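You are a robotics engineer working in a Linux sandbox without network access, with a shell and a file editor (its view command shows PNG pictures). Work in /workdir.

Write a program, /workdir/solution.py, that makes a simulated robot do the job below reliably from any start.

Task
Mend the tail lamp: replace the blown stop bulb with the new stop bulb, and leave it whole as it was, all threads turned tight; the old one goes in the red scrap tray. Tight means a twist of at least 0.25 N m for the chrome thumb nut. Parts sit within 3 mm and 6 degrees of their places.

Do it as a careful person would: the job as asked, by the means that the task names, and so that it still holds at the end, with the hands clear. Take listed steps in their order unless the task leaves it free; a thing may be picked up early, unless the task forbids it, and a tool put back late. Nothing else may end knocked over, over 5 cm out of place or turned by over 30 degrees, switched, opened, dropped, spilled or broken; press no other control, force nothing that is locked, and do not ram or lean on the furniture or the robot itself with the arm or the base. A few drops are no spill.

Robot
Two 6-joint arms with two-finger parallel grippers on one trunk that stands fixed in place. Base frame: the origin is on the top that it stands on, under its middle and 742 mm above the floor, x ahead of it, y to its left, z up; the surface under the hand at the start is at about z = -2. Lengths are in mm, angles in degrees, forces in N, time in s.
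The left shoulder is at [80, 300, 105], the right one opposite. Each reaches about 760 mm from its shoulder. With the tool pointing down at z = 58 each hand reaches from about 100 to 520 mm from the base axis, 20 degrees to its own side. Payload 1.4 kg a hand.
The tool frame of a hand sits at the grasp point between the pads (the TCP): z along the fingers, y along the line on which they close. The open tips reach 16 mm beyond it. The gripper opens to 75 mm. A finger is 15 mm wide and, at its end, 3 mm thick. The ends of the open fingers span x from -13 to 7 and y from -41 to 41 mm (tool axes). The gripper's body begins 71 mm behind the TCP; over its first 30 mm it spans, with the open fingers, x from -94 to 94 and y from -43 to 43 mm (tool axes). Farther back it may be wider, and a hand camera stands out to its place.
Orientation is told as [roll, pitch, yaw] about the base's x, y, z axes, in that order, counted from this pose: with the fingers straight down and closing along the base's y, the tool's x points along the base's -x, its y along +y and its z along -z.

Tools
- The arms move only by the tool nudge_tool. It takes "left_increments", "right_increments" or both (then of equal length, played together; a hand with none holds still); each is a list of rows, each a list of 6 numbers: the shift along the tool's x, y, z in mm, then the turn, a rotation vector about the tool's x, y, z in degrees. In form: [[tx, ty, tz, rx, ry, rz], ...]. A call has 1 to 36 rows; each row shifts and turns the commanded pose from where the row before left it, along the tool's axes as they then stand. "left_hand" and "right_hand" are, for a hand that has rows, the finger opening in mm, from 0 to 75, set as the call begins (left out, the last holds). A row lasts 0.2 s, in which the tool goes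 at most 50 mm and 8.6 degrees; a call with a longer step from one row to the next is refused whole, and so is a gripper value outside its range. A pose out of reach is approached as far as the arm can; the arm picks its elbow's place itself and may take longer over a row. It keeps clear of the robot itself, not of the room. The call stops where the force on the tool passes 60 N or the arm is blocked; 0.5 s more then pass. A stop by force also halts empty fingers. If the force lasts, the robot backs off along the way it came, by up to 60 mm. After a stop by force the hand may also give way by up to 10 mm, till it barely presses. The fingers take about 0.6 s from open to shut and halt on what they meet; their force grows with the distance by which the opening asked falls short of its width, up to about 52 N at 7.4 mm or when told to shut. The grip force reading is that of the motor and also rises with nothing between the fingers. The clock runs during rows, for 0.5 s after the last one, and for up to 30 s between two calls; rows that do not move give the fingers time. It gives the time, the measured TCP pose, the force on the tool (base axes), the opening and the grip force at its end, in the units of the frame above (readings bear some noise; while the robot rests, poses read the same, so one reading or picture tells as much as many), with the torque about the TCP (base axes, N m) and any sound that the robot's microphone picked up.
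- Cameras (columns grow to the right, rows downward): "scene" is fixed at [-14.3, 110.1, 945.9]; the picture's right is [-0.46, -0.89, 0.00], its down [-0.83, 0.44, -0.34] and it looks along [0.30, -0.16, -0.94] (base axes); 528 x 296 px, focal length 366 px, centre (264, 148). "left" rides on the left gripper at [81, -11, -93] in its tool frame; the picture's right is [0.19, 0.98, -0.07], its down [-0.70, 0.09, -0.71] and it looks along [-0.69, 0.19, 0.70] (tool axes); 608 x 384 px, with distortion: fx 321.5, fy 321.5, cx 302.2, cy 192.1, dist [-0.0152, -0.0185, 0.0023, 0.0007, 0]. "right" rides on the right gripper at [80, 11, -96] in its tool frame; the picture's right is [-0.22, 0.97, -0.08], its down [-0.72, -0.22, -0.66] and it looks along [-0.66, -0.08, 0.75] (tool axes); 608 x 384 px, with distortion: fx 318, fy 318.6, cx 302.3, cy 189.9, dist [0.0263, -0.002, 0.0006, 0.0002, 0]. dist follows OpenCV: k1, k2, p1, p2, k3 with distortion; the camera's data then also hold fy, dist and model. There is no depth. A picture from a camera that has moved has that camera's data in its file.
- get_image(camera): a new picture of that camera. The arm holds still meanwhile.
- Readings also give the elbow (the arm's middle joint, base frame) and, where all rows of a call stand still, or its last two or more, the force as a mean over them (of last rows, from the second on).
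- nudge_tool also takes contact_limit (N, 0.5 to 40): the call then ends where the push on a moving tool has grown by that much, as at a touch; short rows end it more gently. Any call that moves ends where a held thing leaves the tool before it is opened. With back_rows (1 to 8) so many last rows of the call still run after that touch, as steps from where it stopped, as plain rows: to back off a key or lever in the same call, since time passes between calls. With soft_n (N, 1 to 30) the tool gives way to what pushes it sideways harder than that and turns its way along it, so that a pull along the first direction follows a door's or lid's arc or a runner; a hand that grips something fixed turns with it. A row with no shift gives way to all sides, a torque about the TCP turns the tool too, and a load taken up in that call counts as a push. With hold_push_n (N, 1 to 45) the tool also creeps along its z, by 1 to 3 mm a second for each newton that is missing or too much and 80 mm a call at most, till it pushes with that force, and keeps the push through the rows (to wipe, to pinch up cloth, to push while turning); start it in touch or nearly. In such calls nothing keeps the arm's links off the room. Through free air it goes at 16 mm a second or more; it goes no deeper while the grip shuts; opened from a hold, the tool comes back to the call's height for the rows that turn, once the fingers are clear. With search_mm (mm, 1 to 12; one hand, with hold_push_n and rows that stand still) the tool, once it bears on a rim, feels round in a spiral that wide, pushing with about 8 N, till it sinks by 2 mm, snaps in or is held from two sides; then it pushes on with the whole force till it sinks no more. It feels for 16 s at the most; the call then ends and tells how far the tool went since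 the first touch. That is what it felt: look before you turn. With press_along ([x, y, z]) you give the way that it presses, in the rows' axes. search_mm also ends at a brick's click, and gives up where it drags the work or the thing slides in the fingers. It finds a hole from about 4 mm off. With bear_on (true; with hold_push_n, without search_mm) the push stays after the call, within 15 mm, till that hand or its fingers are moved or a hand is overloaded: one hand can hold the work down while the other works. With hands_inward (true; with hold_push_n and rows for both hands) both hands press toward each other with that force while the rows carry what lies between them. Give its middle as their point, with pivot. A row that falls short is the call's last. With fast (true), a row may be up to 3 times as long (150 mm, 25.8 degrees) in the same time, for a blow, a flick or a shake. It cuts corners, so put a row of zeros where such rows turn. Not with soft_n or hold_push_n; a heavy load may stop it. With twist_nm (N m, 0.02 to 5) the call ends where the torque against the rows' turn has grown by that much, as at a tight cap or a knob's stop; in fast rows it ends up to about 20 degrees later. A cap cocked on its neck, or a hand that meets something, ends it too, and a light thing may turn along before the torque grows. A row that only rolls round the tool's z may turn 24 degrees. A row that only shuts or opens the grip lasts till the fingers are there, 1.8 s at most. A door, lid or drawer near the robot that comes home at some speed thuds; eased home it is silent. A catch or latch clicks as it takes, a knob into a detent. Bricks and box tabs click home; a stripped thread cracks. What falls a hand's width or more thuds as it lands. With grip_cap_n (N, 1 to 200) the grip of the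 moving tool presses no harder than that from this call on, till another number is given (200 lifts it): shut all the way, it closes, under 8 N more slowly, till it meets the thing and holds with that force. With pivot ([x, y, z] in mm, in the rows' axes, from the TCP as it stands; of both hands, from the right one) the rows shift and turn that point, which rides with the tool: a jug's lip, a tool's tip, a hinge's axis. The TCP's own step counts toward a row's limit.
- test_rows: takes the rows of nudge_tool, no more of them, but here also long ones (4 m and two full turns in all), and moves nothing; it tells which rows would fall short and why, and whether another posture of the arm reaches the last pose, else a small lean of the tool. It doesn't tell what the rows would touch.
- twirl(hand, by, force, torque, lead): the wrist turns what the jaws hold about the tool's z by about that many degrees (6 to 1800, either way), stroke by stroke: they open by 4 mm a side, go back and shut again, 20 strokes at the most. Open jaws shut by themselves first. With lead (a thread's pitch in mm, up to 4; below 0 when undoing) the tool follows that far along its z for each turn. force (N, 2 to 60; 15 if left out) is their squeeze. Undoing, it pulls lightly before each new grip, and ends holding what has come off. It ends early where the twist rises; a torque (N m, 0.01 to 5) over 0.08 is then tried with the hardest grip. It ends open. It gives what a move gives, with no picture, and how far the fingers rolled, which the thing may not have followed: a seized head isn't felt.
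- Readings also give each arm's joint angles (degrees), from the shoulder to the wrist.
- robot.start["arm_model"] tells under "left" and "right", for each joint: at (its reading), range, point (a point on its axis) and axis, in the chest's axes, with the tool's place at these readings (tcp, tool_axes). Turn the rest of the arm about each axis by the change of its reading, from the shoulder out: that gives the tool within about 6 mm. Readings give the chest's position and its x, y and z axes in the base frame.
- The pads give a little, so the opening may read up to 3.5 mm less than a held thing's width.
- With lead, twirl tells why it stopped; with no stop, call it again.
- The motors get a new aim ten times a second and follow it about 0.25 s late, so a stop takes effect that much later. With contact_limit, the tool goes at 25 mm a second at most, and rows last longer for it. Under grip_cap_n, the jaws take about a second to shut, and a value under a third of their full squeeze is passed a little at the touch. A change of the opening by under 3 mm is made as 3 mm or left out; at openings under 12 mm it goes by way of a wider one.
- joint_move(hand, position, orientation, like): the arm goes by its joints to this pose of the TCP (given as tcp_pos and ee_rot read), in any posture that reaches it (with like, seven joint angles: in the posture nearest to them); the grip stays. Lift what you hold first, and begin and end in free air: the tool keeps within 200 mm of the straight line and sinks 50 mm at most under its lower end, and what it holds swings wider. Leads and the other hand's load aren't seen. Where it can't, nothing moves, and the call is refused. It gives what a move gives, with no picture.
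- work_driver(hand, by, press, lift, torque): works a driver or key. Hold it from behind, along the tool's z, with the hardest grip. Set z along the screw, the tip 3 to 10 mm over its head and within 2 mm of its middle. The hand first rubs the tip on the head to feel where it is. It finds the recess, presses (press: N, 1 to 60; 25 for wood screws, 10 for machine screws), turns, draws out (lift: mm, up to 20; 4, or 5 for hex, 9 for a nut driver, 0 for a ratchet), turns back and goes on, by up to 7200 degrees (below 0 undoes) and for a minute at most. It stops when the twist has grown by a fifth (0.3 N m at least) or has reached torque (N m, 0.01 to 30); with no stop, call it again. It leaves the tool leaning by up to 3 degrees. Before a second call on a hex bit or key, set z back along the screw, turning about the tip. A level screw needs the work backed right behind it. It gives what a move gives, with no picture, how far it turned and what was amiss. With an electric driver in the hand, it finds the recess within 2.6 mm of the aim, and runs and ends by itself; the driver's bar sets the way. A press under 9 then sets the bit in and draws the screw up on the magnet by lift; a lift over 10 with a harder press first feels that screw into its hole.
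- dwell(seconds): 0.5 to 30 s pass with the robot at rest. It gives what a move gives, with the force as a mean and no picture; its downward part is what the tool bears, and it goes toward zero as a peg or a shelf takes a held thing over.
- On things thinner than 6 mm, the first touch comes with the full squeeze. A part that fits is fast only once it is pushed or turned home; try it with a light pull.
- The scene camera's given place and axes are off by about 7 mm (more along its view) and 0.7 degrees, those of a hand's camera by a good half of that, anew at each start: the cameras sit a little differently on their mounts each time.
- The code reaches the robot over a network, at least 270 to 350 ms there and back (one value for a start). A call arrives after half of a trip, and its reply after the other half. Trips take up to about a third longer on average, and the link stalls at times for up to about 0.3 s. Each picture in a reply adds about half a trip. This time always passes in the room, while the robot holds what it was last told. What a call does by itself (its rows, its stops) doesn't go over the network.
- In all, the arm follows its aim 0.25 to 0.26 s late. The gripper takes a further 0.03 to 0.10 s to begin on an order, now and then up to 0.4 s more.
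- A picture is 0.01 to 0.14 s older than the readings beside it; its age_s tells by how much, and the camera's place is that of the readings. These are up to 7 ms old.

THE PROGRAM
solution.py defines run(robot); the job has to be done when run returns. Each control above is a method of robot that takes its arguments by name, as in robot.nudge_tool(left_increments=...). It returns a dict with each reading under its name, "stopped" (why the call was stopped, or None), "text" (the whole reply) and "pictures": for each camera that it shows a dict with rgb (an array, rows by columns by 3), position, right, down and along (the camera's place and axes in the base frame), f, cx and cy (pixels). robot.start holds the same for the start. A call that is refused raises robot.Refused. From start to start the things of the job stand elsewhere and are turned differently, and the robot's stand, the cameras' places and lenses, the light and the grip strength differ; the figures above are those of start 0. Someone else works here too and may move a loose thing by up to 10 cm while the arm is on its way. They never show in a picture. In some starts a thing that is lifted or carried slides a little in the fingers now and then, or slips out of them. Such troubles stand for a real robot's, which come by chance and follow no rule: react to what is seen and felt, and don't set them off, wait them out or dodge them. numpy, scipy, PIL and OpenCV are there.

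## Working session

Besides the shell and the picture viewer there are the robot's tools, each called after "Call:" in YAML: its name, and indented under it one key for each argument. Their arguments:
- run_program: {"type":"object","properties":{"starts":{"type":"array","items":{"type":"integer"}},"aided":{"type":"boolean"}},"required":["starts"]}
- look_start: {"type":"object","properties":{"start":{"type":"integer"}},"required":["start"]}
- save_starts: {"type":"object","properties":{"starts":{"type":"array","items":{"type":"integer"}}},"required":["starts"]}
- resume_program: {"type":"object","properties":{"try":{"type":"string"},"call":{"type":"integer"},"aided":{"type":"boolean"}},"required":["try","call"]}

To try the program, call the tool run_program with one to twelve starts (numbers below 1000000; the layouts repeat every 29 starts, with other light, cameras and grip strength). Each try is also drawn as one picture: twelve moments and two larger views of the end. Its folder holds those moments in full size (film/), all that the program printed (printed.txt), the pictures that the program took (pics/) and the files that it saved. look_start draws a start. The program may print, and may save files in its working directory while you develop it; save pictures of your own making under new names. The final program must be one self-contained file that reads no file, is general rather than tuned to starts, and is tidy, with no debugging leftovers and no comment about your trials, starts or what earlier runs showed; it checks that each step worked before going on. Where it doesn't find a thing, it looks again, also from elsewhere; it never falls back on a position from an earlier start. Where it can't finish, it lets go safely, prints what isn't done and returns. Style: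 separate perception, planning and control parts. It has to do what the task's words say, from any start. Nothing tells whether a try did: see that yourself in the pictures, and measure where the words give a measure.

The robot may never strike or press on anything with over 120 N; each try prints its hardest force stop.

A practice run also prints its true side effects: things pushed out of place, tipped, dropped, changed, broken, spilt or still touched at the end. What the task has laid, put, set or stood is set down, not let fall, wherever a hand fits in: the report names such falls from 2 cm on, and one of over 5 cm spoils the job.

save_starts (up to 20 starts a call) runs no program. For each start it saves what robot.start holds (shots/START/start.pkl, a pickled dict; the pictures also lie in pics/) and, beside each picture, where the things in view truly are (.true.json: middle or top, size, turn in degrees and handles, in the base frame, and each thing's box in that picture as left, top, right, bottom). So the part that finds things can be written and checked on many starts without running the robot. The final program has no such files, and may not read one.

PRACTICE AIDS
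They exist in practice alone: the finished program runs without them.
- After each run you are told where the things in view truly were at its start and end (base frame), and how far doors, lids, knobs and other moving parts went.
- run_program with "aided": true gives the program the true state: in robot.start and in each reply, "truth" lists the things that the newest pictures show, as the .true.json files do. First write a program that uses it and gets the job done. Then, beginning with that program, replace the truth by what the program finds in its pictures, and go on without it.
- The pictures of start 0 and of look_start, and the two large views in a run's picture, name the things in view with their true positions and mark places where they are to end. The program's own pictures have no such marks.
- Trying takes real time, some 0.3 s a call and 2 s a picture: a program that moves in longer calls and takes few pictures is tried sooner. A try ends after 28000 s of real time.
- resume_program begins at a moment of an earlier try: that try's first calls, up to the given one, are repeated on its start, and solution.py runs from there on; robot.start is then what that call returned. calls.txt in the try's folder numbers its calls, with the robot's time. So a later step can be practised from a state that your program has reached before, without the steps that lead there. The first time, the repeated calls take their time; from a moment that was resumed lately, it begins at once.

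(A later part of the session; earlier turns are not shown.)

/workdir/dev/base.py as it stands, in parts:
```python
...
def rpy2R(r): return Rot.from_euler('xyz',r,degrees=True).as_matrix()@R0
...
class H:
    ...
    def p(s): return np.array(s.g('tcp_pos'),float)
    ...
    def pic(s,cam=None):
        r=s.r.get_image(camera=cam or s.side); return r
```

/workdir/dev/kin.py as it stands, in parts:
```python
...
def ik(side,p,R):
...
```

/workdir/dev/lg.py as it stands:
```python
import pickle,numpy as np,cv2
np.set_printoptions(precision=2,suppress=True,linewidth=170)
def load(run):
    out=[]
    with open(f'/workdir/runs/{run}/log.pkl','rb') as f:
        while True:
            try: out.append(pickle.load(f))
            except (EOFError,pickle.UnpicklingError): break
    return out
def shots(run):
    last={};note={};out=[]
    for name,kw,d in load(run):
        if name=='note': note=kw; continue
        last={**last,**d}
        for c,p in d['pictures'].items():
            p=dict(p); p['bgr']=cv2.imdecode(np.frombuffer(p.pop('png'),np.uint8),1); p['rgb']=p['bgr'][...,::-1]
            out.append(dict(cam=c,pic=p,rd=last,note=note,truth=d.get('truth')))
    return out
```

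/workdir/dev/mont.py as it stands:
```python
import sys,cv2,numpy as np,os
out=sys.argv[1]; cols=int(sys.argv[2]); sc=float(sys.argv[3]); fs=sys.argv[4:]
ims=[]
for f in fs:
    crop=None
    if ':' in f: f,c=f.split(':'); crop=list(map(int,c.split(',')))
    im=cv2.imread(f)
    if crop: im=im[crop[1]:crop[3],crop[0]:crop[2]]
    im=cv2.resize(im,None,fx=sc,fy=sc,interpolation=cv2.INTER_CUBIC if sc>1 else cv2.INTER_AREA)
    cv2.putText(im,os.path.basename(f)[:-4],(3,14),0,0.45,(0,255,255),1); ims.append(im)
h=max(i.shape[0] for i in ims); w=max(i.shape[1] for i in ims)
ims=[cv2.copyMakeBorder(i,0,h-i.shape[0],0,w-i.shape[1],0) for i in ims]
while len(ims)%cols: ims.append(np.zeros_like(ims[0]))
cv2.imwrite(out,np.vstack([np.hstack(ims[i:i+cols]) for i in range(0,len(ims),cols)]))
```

View /workdir/dev/m.png

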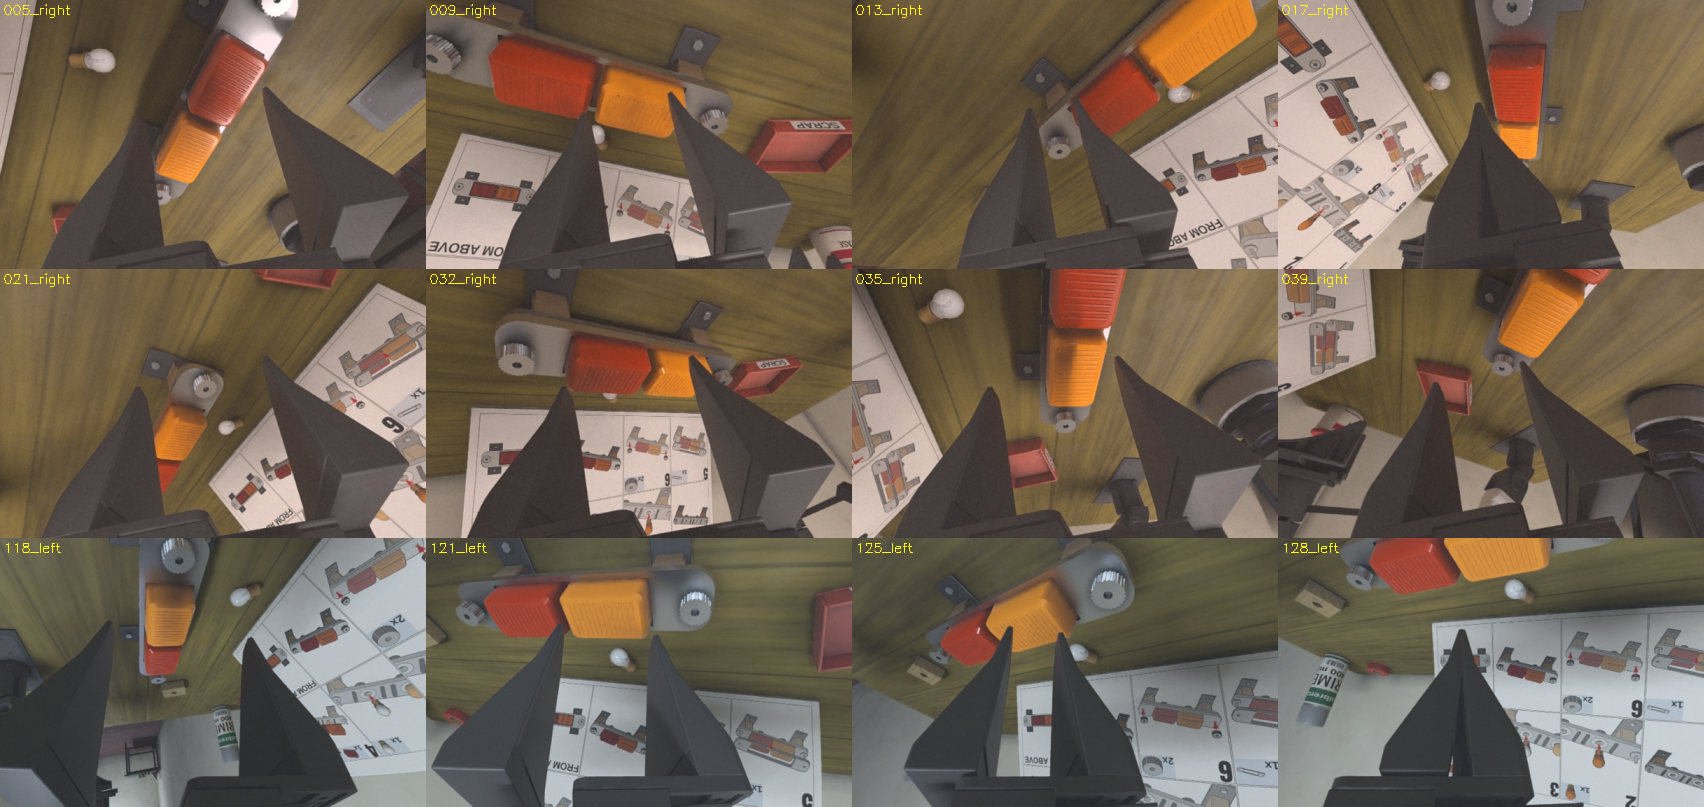

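```bash
cd /workdir; cat > dev/ba.py <<'EOF'
from lg import *
import sys
from scipy.optimize import least_squares
from scipy.sparse import lil_matrix
exec(open('/workdir/dev/base.py').read()); exec(open('/workdir/dev/kin.py').read())
def Kd(p): return np.array([[p['f'],0,p['cx']],[0,p.get('fy',p['f']),p['cy']],[0,0,1]]),np.array(p.get('dist',np.zeros(5)),float)
def camRt(p):
    R=np.array([p['right'],p['down'],p['along']]).T; U,_,V=np.linalg.svd(R); return U@V,np.array(p['position'])
def proj(p,R,t,X):
    K,d=Kd(p); Xc=(np.asarray(X,float)-t)@R
    return cv2.projectPoints(Xc.reshape(-1,3),np.zeros(3),np.zeros(3),K,d)[0].reshape(-1,2)
def fmask(s):
    c=s['cam']; rd=s['rd']; p=np.array(rd[c+'_tcp_pos']); R=rpy2R(rd[c+'_ee_rot']); w=rd[c+'_gripper_width']/2
    m=np.full(s['pic']['bgr'].shape[:2],255,np.uint8)
    for sg in (1,-1):
        P=np.array([[-6,w-2,16],[6,w-2,16],[-6,w+6,16],[6,w+6,16],[14,w-2,-75],[14,w+32,-75],[14,w+32,-55],[-90,w-2,-75],[-90,w+36,-75]])*[1,sg,1]
        cv2.fillConvexPoly(m,cv2.convexHull(proj(s['pic'],*camRt(s['pic']),p+P@R.T).astype(np.int32)),0)
    m[335:]=0
    return cv2.erode(m,np.ones((15,15)))
def tri(rays,orgs):
    A=np.eye(3)[None]-rays[:,:,None]*rays[:,None,:]
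    return np.linalg.solve(A.sum(0),(A@orgs[:,:,None]).sum(0))[:,0]
def run_ba(run,skip=0):
    S=[s for s in shots(run) if s['cam']!='scene'][skip:]
    sift=cv2.SIFT_create(contrastThreshold=0.012,nfeatures=1500)
    for s in S:
        g=cv2.cvtColor(s['pic']['bgr'],cv2.COLOR_BGR2GRAY)
        k,d=sift.detectAndCompute(g,fmask(s)); s['uv']=np.array([x.pt for x in k])+0.25; s['d']=np.sqrt(d/d.sum(1,keepdims=True))
        s['n']=cv2.undistortPoints(s['uv'][:,None],*Kd(s['pic']))[:,0]; s['R'],s['t']=camRt(s['pic'])
        r=np.c_[s['n'],np.ones(len(k))]@s['R'].T; s['ray']=r/np.linalg.norm(r,axis=1,keepdims=True)
    par={}
    def find(x):
        while par.setdefault(x,x)!=x: x=par[x]
        return x
    for i,a in enumerate(S):
        for j,b in enumerate(S[:i]):
            D=2-2*a['d']@b['d'].T; o=np.argpartition(D,1,axis=1)[:,:2]; ii=np.arange(len(D)); ok=(D[ii,o[:,0]]<0.64*D[ii,o[:,1]])&(D.argmin(0)[o[:,0]]==ii)
            I,J=ii[ok],o[ok,0]
            n=np.cross(a['ray'][I],b['ray'][J]); bl=b['t']-a['t']
            if np.linalg.norm(bl)>30:
                ok=np.abs(n@bl)/np.linalg.norm(bl)<0.15; I,J=I[ok],J[ok]
            if len(I)<16: continue
            E,m=cv2.findEssentialMat(a['n'][I],b['n'][J],np.eye(3),cv2.RANSAC,0.999,1.0/320)
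            if m is None or m.sum()<14: continue
            for x,y in zip(I[m[:,0]>0],J[m[:,0]>0]): par[find((i,x))]=find((j,y))
    tr={}
    for x in list(par): tr.setdefault(find(x),[]).append(x)
    X=[];ci=[];pi=[];uv=[]
    for t in tr.values():
        if len(t)<3 or len({a for a,_ in t})<len(t): continue
        r=np.array([S[a]['ray'][b] for a,b in t]); o=np.array([S[a]['t'] for a,b in t])
        if np.ptp(o,axis=0).max()<50: continue
        x=tri(r,o)
        if ((x-o)*r).sum(1).min()<60 or np.linalg.norm(x)>1200: continue
        for a,b in t: ci.append(a);pi.append(len(X));uv.append(S[a]['n'][b])
        X.append(x)
    X=np.array(X);ci=np.array(ci);pi=np.array(pi);uv=np.array(uv); N=len(S)
    Rs=np.array([s['R'] for s in S]); ts=np.array([s['t'] for s in S]); Rs0,ts0=Rs.copy(),ts.copy()
    for it in range(40):
        Xc=np.einsum('nij,ni->nj',Rs[ci],X[pi]-ts[ci]); r=(Xc[:,:2]/Xc[:,2:]-uv)*320
        Jp=np.zeros((len(r),2,3)); Jp[:,0,0]=Jp[:,1,1]=1/Xc[:,2]; Jp[:,:,2]=-Xc[:,:2]/Xc[:,2:]**2; Jp*=320
        JX=Jp@Rs[ci].transpose(0,2,1); Jc=np.concatenate([-JX,np.cross(Jp,Xc[:,None,:])],2)
        c=max(0.6,20*0.8**it); w=1/(1+(r**2).sum(1)/c**2)/0.3**2
        U=np.zeros((N,6,6)); np.add.at(U,ci,w[:,None,None]*Jc.transpose(0,2,1)@Jc)
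        V=np.zeros((len(X),3,3))+np.eye(3)*1e-3; np.add.at(V,pi,w[:,None,None]*JX.transpose(0,2,1)@JX)
        W=np.zeros((N,6,len(X),3)); W[ci,:,pi,:]=w[:,None,None]*Jc.transpose(0,2,1)@JX
        gc=np.zeros((N,6)); np.add.at(gc,ci,w[:,None]*np.einsum('nij,ni->nj',Jc,r)); gx=np.zeros((len(X),3)); np.add.at(gx,pi,w[:,None]*np.einsum('nij,ni->nj',JX,r))
        pw=np.array([1/10**2]*3+[1/0.07**2]*3); U+=np.diag(pw); gc+=pw*np.c_[ts-ts0,Rot.from_matrix(Rs0.transpose(0,2,1)@Rs).as_rotvec()]
        Vi=np.linalg.inv(V); W=W.reshape(N*6,len(X),3); WV=np.einsum('apj,pjk->apk',W,Vi).reshape(N*6,-1); W=W.reshape(N*6,-1)
        Hs=-WV@W.T
        for a in range(N): Hs[a*6:a*6+6,a*6:a*6+6]+=U[a]
        dc=-np.linalg.solve(Hs,gc.ravel()-WV@gx.ravel()); X-=np.einsum('pjk,pk->pj',Vi,gx+(W.T@dc).reshape(-1,3)); dc=dc.reshape(N,6)
        ts=ts+dc[:,:3]; Rs=Rs@Rot.from_rotvec(dc[:,3:]).as_matrix()
    e=np.linalg.norm(r,axis=1); print(run,len(X),'pts',len(r),'obs med',np.median(e),(e<1).mean())
    for a,s in enumerate(S):
        s['Rb'],s['tb'],s['nobs']=Rs[a],ts[a],((ci==a)&(e<1)).sum()
        for k in ['d','ray','n','uv']: s.pop(k)
    return S,X
if __name__=='__main__':
    for run in sys.argv[1:]:
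        S,X=run_ba(run); pickle.dump(([{k:v for k,v in s.items() if k!='pic'} for s in S],X),open(f'/workdir/dev/ba_{run}.pkl','wb'))
EOF
cd dev; time python3 ba.py 005_start0 005_start4 005_start9
cat > a2.py <<'EOF'
from ba import *
S,X=pickle.load(open('ba_005_start0.pkl','rb'))
for s in S[:45]:
    c=s['cam']; rd=s['rd']; p=np.array(rd[c+'_tcp_pos']); R=rpy2R(rd[c+'_ee_rot'])
    D=s['Rb']@s['R'].T; pt=s['tb']+D@(p-s['t'])
    print(c[0],s['nobs'],ik(c,p,R).round(0),pt-p,Rot.from_matrix(D).as_rotvec(degrees=True))
EOF
python3 a2.py
```

```text
005_start0 1091 pts 5954 obs med 0.3487603196254536 0.7272421901242861
005_start4 1567 pts 8183 obs med 0.31069505973607775 0.7628009287547354
005_start9 1091 pts 6185 obs med 0.3742258197682007 0.7228779304769604
r 2 [ 0. 26. 74. 82. 90.  0.] [  9.91   5.36 -10.85] [ 1.2  -0.84 -0.15]
l 4 [ 1. 25. 75. 81. 90.  1.] [-6.37 15.   -3.89] [ 0.1  -0.19  3.33]
r 4 [ 48.   9.  91.  84.  98. -93.] [-9.46  3.28 -8.17] [ 0.67 -4.83 -0.35]
r 80 [51. 13. 89. 78. 95. 12.] [ 1.99 10.69 -1.  ] [ 1.15  0.56 -0.43]
r 14 [ 32. -12. 113.  76.  90.  57.] [10.3   5.65  2.18] [ 1.11  0.96 -0.37]
r 76 [ 32. -16. 116.  60.  84. -71.] [ 3.45  4.13 -2.13] [ 0.74  1.65 -0.38]
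r 72 [ 62.  15.  80.  76.  92. 102.] [ 4.46 11.75  3.37] [ 0.98  0.21 -0.8 ]
r 56 [ 61.  15.  79.  77.  92. 102.] [ 4.26 12.08  2.84] [ 0.86  0.23 -0.74]
r 73 [ 61.  14.  80.  76.  92. 102.] [ 3.96 11.7   3.05] [ 0.95  0.21 -0.68]
r 85 [ 33. -16. 115.  64.  80.  -8.] [4.23 6.1  0.43] [ 0.95  1.24 -0.25]
r 51 [ 47.  14.  86.  80.  85. -69.] [ 0.86  5.42 -1.24] [ 0.25  0.85 -0.69]
r 61 [ 47.  -3. 100.  61.  80. -83.] [ 1.18  2.91 -1.19] [ 0.44  1.52 -0.78]
r 112 [ 51.  -6. 103.  59.  87. -48.] [-0.06  5.81 -0.81] [ 0.98  1.62 -0.58]
r 10 [  48.    9.   92.   73.   82. -105.] [ 2.5   8.31 -0.02] [-0.8   1.07  0.51]
r 8 [  48.   10.   92.   73.   82. -105.] [ 6.71 12.06 -2.02] [-0.99  2.    1.16]
r 7 [  48.   11.   91.   73.   82. -106.] [-42.82 -24.02  -2.14] [ 4.49 -8.3  -8.49]
r 68 [ 56.  15.  79.  80.  93. -48.] [-0.74  7.72 -0.17] [ 0.86  0.96 -0.69]
r 33 [21. -2. 99. 78. 82. 26.] [ 7.33  6.32 -4.78] [ 0.45 -0.3  -0.2 ]
r 23 [ 34. -18. 119.  63.  99. 104.] [10.44  5.29  2.32] [ 1.09  0.3  -0.63]
r 49 [ 38. -17. 114.  62.  94.  19.] [5.88 7.59 0.53] [ 1.52  0.77 -0.61]
r 66 [36.  6. 93. 82. 85. 25.] [ 6.19  9.3  -0.94] [ 0.64  0.34 -0.26]
r 57 [36.  7. 92. 82. 85. 26.] [ 6.71  9.34 -1.28] [ 0.75  0.51 -0.29]
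r 69 [36.  6. 92. 82. 85. 25.] [ 7.77  8.37 -1.42] [ 0.55  0.45 -0.49]
r 24 [ 11.  -8. 105.  83.  83. -70.] [ 9.88  3.11 -0.78] [-0.15  1.75 -0.19]
r 50 [ 42.  -1. 103.  70. 100.   8.] [ 5.57  8.04 -0.85] [ 1.48  0.81 -0.28]
r 62 [ 50.   8.  89.  81.  95. -52.] [ 1.51  6.28 -1.31] [ 0.91  0.63 -0.76]
r 23 [ 23. -17. 119.  66.  95. -78.] [ 8.09  0.96 -5.19] [1.6  1.09 0.31]
r 100 [ 47.   1.  99.  66.  95. -79.] [ 0.88  4.65 -1.54] [ 0.84  1.01 -0.87]
r 99 [ 48.   1.  99.  66.  95. -79.] [ 1.21  4.64 -1.51] [ 0.85  1.11 -0.82]
r 105 [ 48.   2.  98.  66.  95. -80.] [ 0.68  5.43 -1.76] [ 0.74  1.04 -0.65]
r 100 [ 53.   6.  87.  78. 102.   7.] [2.87 9.93 0.33] [ 1.61  0.76 -0.42]
r 44 [ 43.  -9. 114.  65.  99. -80.] [ 2.06  3.81 -1.76] [ 0.96  0.89 -0.43]
l 119 [ 56.   4.  93.  65.  92. -24.] [ 1.58 -6.68  7.6 ] [-2.15 -0.71  0.31]
l 61 [50. 21. 75. 74. 81. 40.] [-2.03 -2.31  0.9 ] [-1.83 -1.31 -0.06]
l 79 [50. 15. 85. 67. 79. 17.] [ 1.24 -3.17  1.8 ] [-1.7  -1.31  0.4 ]
l 139 [58. 17. 77. 64. 95. 32.] [ 1.07 -4.21  4.57] [-1.77 -0.67  0.36]
l 115 [51. 18. 81. 69. 88. 77.] [-3.75 -3.66  3.12] [-1.67 -0.73  0.18]
l 92 [50. 17. 82. 69. 88. 77.] [-3.71 -3.23  3.12] [-1.59 -0.86  0.2 ]
l 103 [50. 18. 81. 69. 88. 78.] [-3.53 -3.61  2.49] [-1.52 -0.88  0.27]
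l 17 [58. 38. 48. 71. 79. 97.] [-2.6  -5.19  1.53] [-2.25 -1.14  0.29]
l 95 [48. 14. 86. 68. 84. 75.] [-3.96 -3.23  3.35] [-1.52 -0.97  0.21]
l 75 [59. 21. 75. 76. 91.  1.] [ 0.4  -6.95  3.04] [-2.19 -0.46  0.31]
l 45 [62. 32. 56. 75. 87. 98.] [-3.56 -8.28  2.43] [-1.89 -0.55  0.41]
l 133 [ 60.   2.  93.  61.  85. -75.] [ -2.35 -12.81  12.23] [-2.36 -0.73  0.12]
l 128 [ 60.   2.  93.  61.  85. -76.] [ -2.08 -12.7   12.  ] [-2.36 -0.81  0.15]
real	2m38.395s
user	4m49.887s
sys	0m1.890s
```

```bash
cd /workdir; P=runs/005_start0/pics; python3 dev/mont.py dev/m.png 1 3.6 $P/032_right.png:80,0,520,190 $P/121_left.png:20,0,460,160 $P/009_right.png:0,10,450,210
```

```text
(no output)
```

View /workdir/dev/m.png

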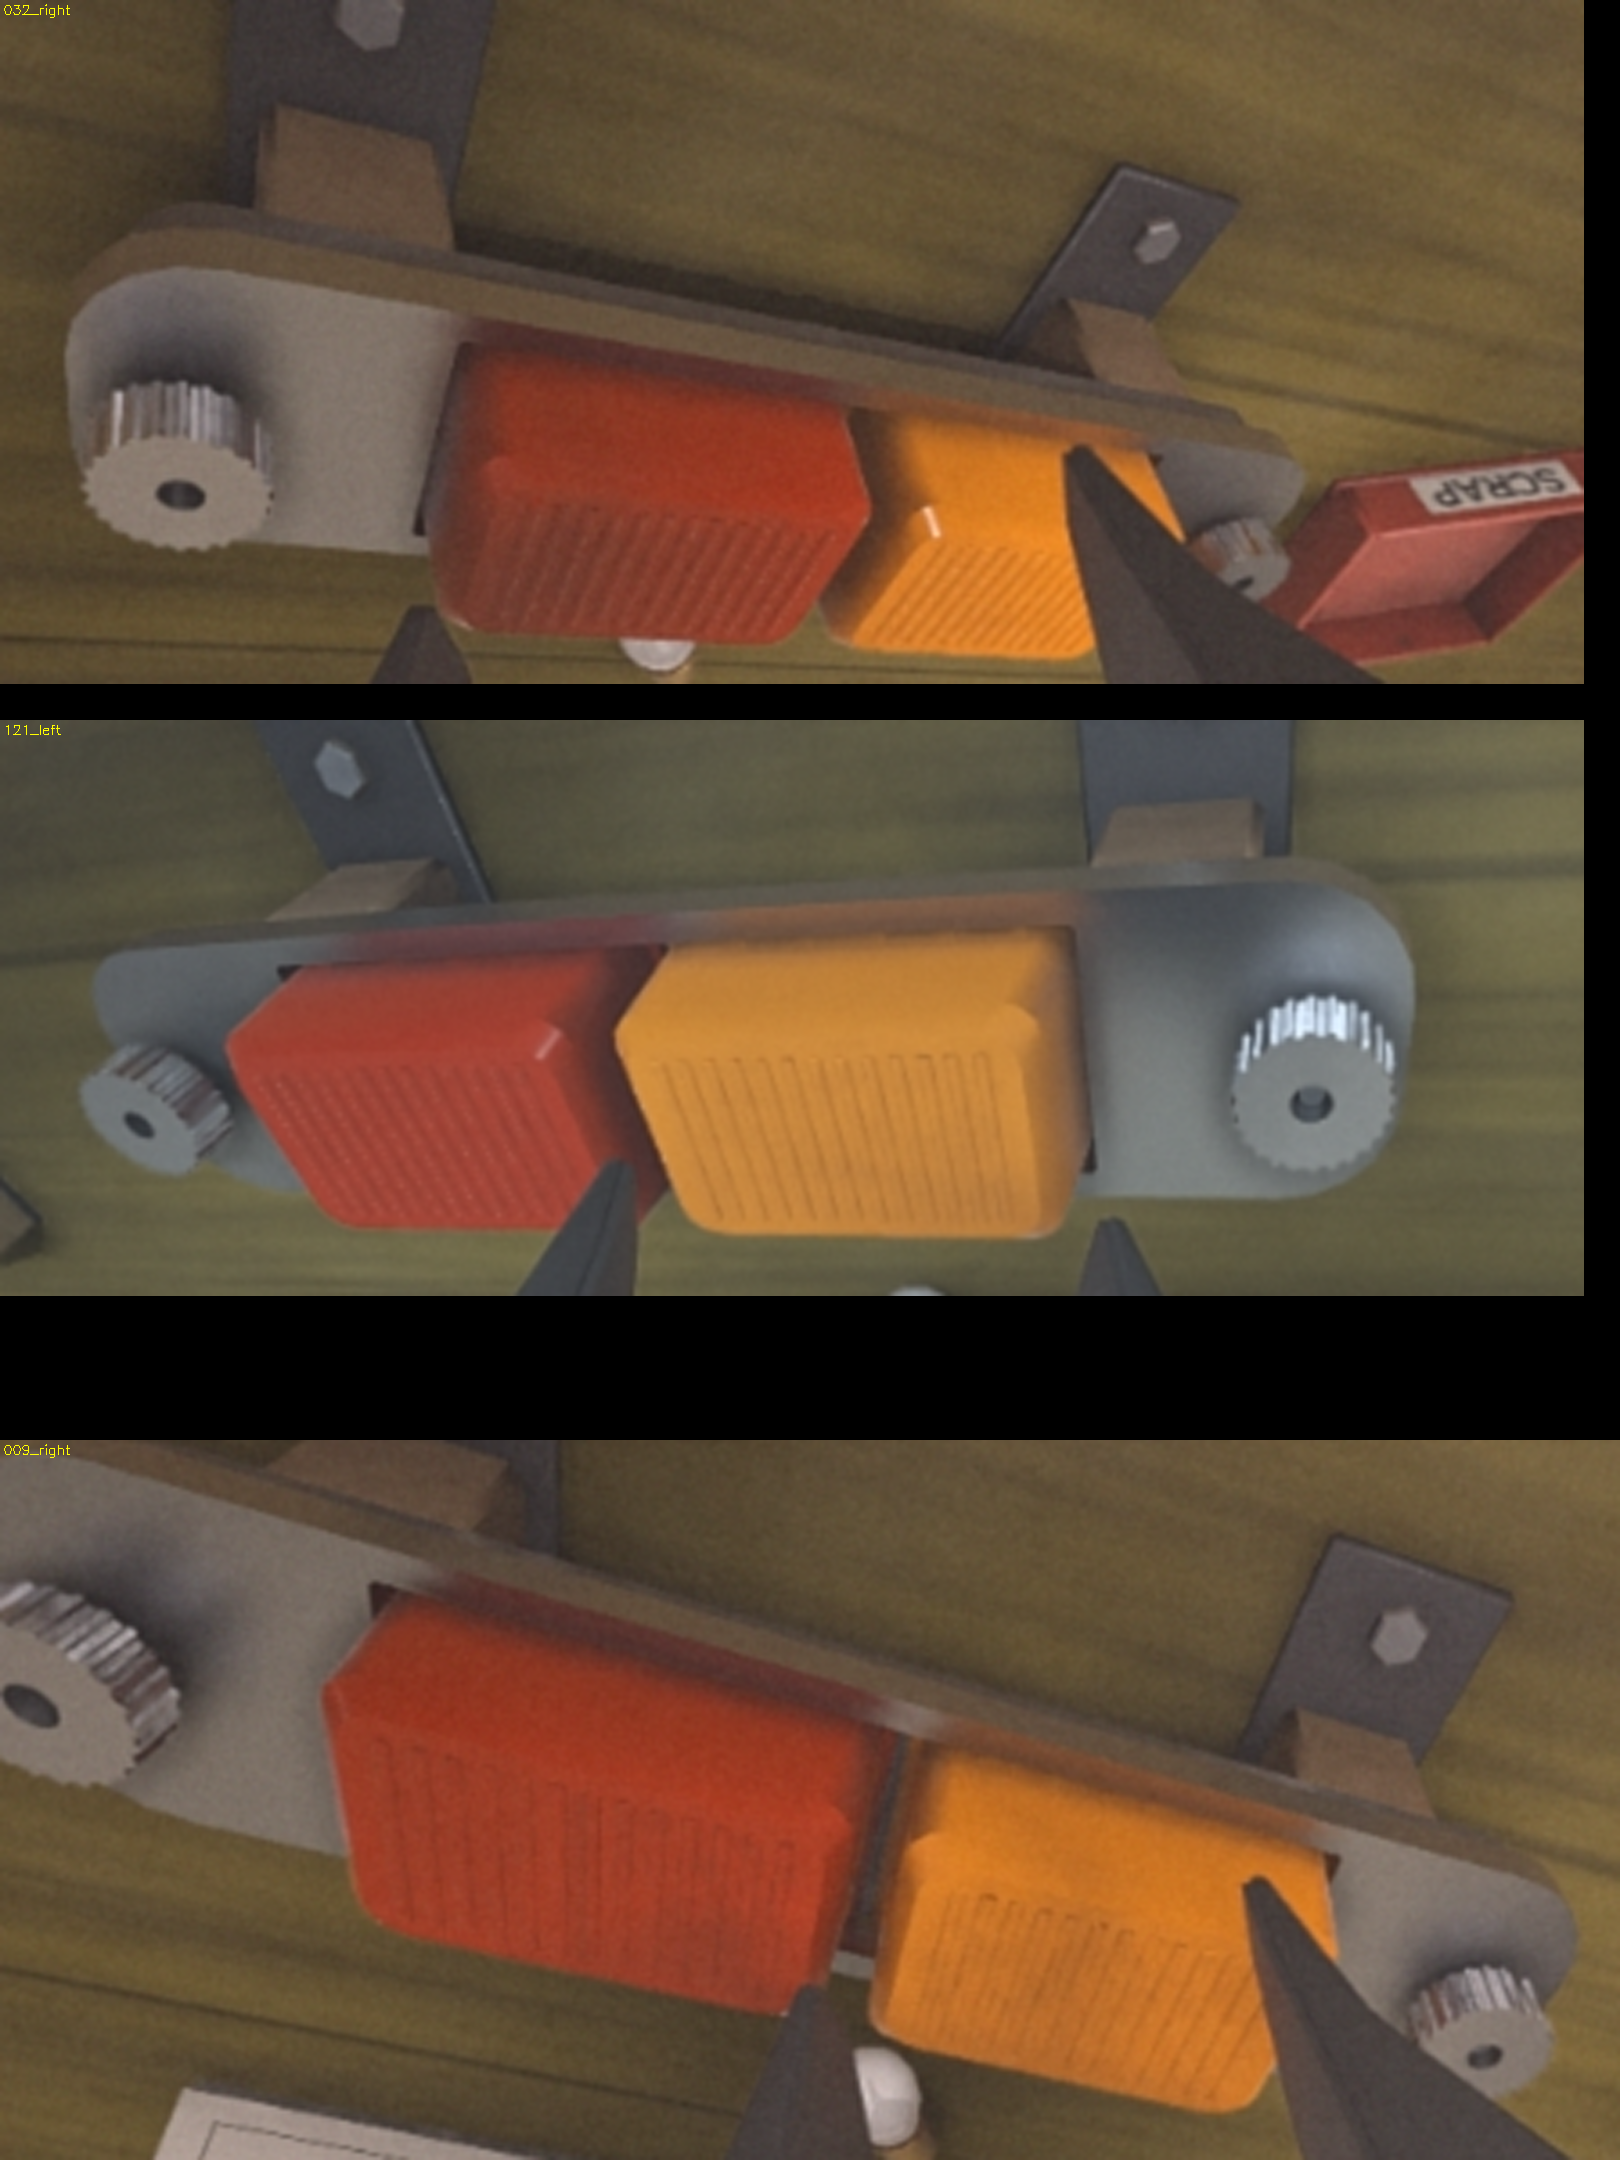

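```bash
cd /workdir/dev; cat > a3.py <<'EOF'
from ba import *
ims=[]
for i in range(12):
    d=pickle.load(open(f'/workdir/shots/{i}/start.pkl','rb'))
    for c in ['left','right']:
        p=np.array(d[c+'_tcp_pos']); R=rpy2R(d[c+'_ee_rot']); pic=d['pictures'][c]; Rc,tc=camRt(pic)
        if i<8: print(i,c,R.T@(tc-p),R.T@Rc[:,2],R.T@Rc[:,0],pic['f'],pic['rgb'].shape,pic['dist'][:2],pic['model'],d['pictures']['scene']['rgb'].shape,d['pictures']['scene']['f'],d[c+'_tcp_pos'])
        im=pic['rgb'][...,::-1].copy()
        for u in proj(pic,Rc,tc,p+np.array([[0,37.5,16],[0,-37.5,16],[0,0,0],[7,37.5,0],[7,-37.5,0],[7,37.5,-71],[7,-37.5,-71]])@R.T): cv2.circle(im,tuple(int(x) for x in u),3,(0,0,255),-1)
        ims.append(cv2.resize(im,(380,240),interpolation=cv2.INTER_AREA))
cv2.imwrite('m.png',np.vstack([np.hstack(ims[i:i+4]) for i in range(0,16,4)]))
EOF
python3 a3.py; cd ..; python3 - <<'EOF'
import cv2,numpy as np
a=cv2.imread('runs/004_start0/pics/066_left.png')[100:384,0:520]
b=cv2.imread('runs/004_start0/pics/052_left.png')[55:197,130:290]
c=cv2.imread('runs/004_start0/pics/056_left.png')[55:197,80:250]
g=lambda x,s:(255*(cv2.resize(x,None,fx=s,fy=s,interpolation=cv2.INTER_CUBIC)/255)**0.6).astype(np.uint8)
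A=g(a,2.5); B=np.hstack([g(b,4),g(c,4)])[:,:A.shape[1]]
cv2.imwrite('dev/m2.png',np.vstack([A,B]))
EOF
```

```text
0 left [ 79.74 -11.75 -93.15] [-0.69  0.19  0.7 ] [ 0.19  0.98 -0.07] 321.5 (384, 608, 3) [-0.02 -0.02] radial (296, 528, 3) 366.5 [398.6, 295.6, 120.4]
0 right [ 80.87  11.07 -96.43] [-0.66 -0.08  0.75] [-0.22  0.97 -0.08] 318.0 (384, 608, 3) [ 0.03 -0.  ] radial (296, 528, 3) 366.5 [397.0, -295.5, 120.4]
1 left [ 77.92 -20.69 -93.42] [-0.58  0.18  0.8 ] [ 0.28  0.96 -0.01] 294.2 (384, 608, 3) [ 0.03 -0.01] radial (296, 528, 3) 406.6 [305.7, 296.4, 116.2]
1 right [ 84.41  13.75 -97.68] [-0.68 -0.12  0.72] [-0.17  0.99 -0.  ] 328.1 (384, 608, 3) [ 0.01 -0.01] radial (296, 528, 3) 406.6 [397.0, -295.4, 120.3]
2 left [ 80.6  -15.59 -94.74] [-0.59  0.08  0.81] [0.2  0.98 0.04] 318.2 (384, 608, 3) [-0.01 -0.  ] radial (296, 528, 3) 406.6 [395.5, 295.7, 115.8]
2 right [ 81.29  11.55 -94.14] [-0.65 -0.1   0.75] [-0.14  0.99  0.01] 284.6 (384, 608, 3) [-0.03  0.02] radial (296, 528, 3) 406.6 [396.1, -294.9, 121.3]
3 left [ 77.25 -22.5  -96.93] [-0.7   0.12  0.7 ] [0.25 0.96 0.09] 257.5 (384, 608, 3) [ 0.03 -0.01] radial (296, 528, 3) 380.8 [387.3, 221.0, 127.0]
3 right [ 82.81  16.08 -92.14] [-0.64 -0.11  0.76] [-0.19  0.98 -0.02] 269.3 (384, 608, 3) [-0.01  0.02] radial (296, 528, 3) 380.8 [398.0, -295.5, 120.1]
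4 left [ 82.24 -19.84 -96.33] [-0.62  0.14  0.77] [0.25 0.97 0.03] 330.0 (384, 608, 3) [ 0.01 -0.02] radial (296, 528, 3) 381.4 [395.7, 295.5, 117.5]
4 right [ 84.49  21.4  -96.03] [-0.68 -0.17  0.71] [-0.22  0.98  0.02] 298.9 (384, 608, 3) [-0.02 -0.  ] radial (296, 528, 3) 381.4 [397.3, -295.5, 120.3]
5 left [ 76.2  -13.97 -96.2 ] [-0.69  0.11  0.72] [ 0.11  0.99 -0.04] 267.4 (384, 608, 3) [-0.03  0.02] radial (296, 528, 3) 406.6 [395.9, 295.6, 114.7]
5 right [ 83.74  12.73 -92.85] [-0.63 -0.13  0.77] [-0.19  0.98  0.01] 273.9 (384, 608, 3) [0.01 0.01] radial (296, 528, 3) 406.6 [397.1, -296.2, 120.1]
6 left [ 78.95 -18.38 -92.37] [-0.6   0.16  0.78] [ 0.21  0.98 -0.04] 289.5 (384, 608, 3) [0.02 0.  ] radial (296, 528, 3) 406.6 [303.7, 296.3, 135.4]
6 right [ 80.97  13.79 -95.79] [-0.62 -0.1   0.78] [-0.15  0.99  0.  ] 298.5 (384, 608, 3) [-0.01  0.01] radial (296, 528, 3) 406.6 [397.4, -295.8, 120.3]
7 left [ 80.94 -21.81 -96.  ] [-0.62  0.11  0.77] [0.23 0.97 0.05] 262.0 (384, 608, 3) [ 0.02 -0.  ] radial (296, 528, 3) 308.9 [395.2, 295.2, 120.4]
7 right [ 83.55  14.52 -93.6 ] [-0.67 -0.21  0.71] [-0.31  0.95 -0.02] 293.3 (384, 608, 3) [0.02 0.  ] radial (296, 528, 3) 308.9 [395.8, -295.9, 126.1]
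```

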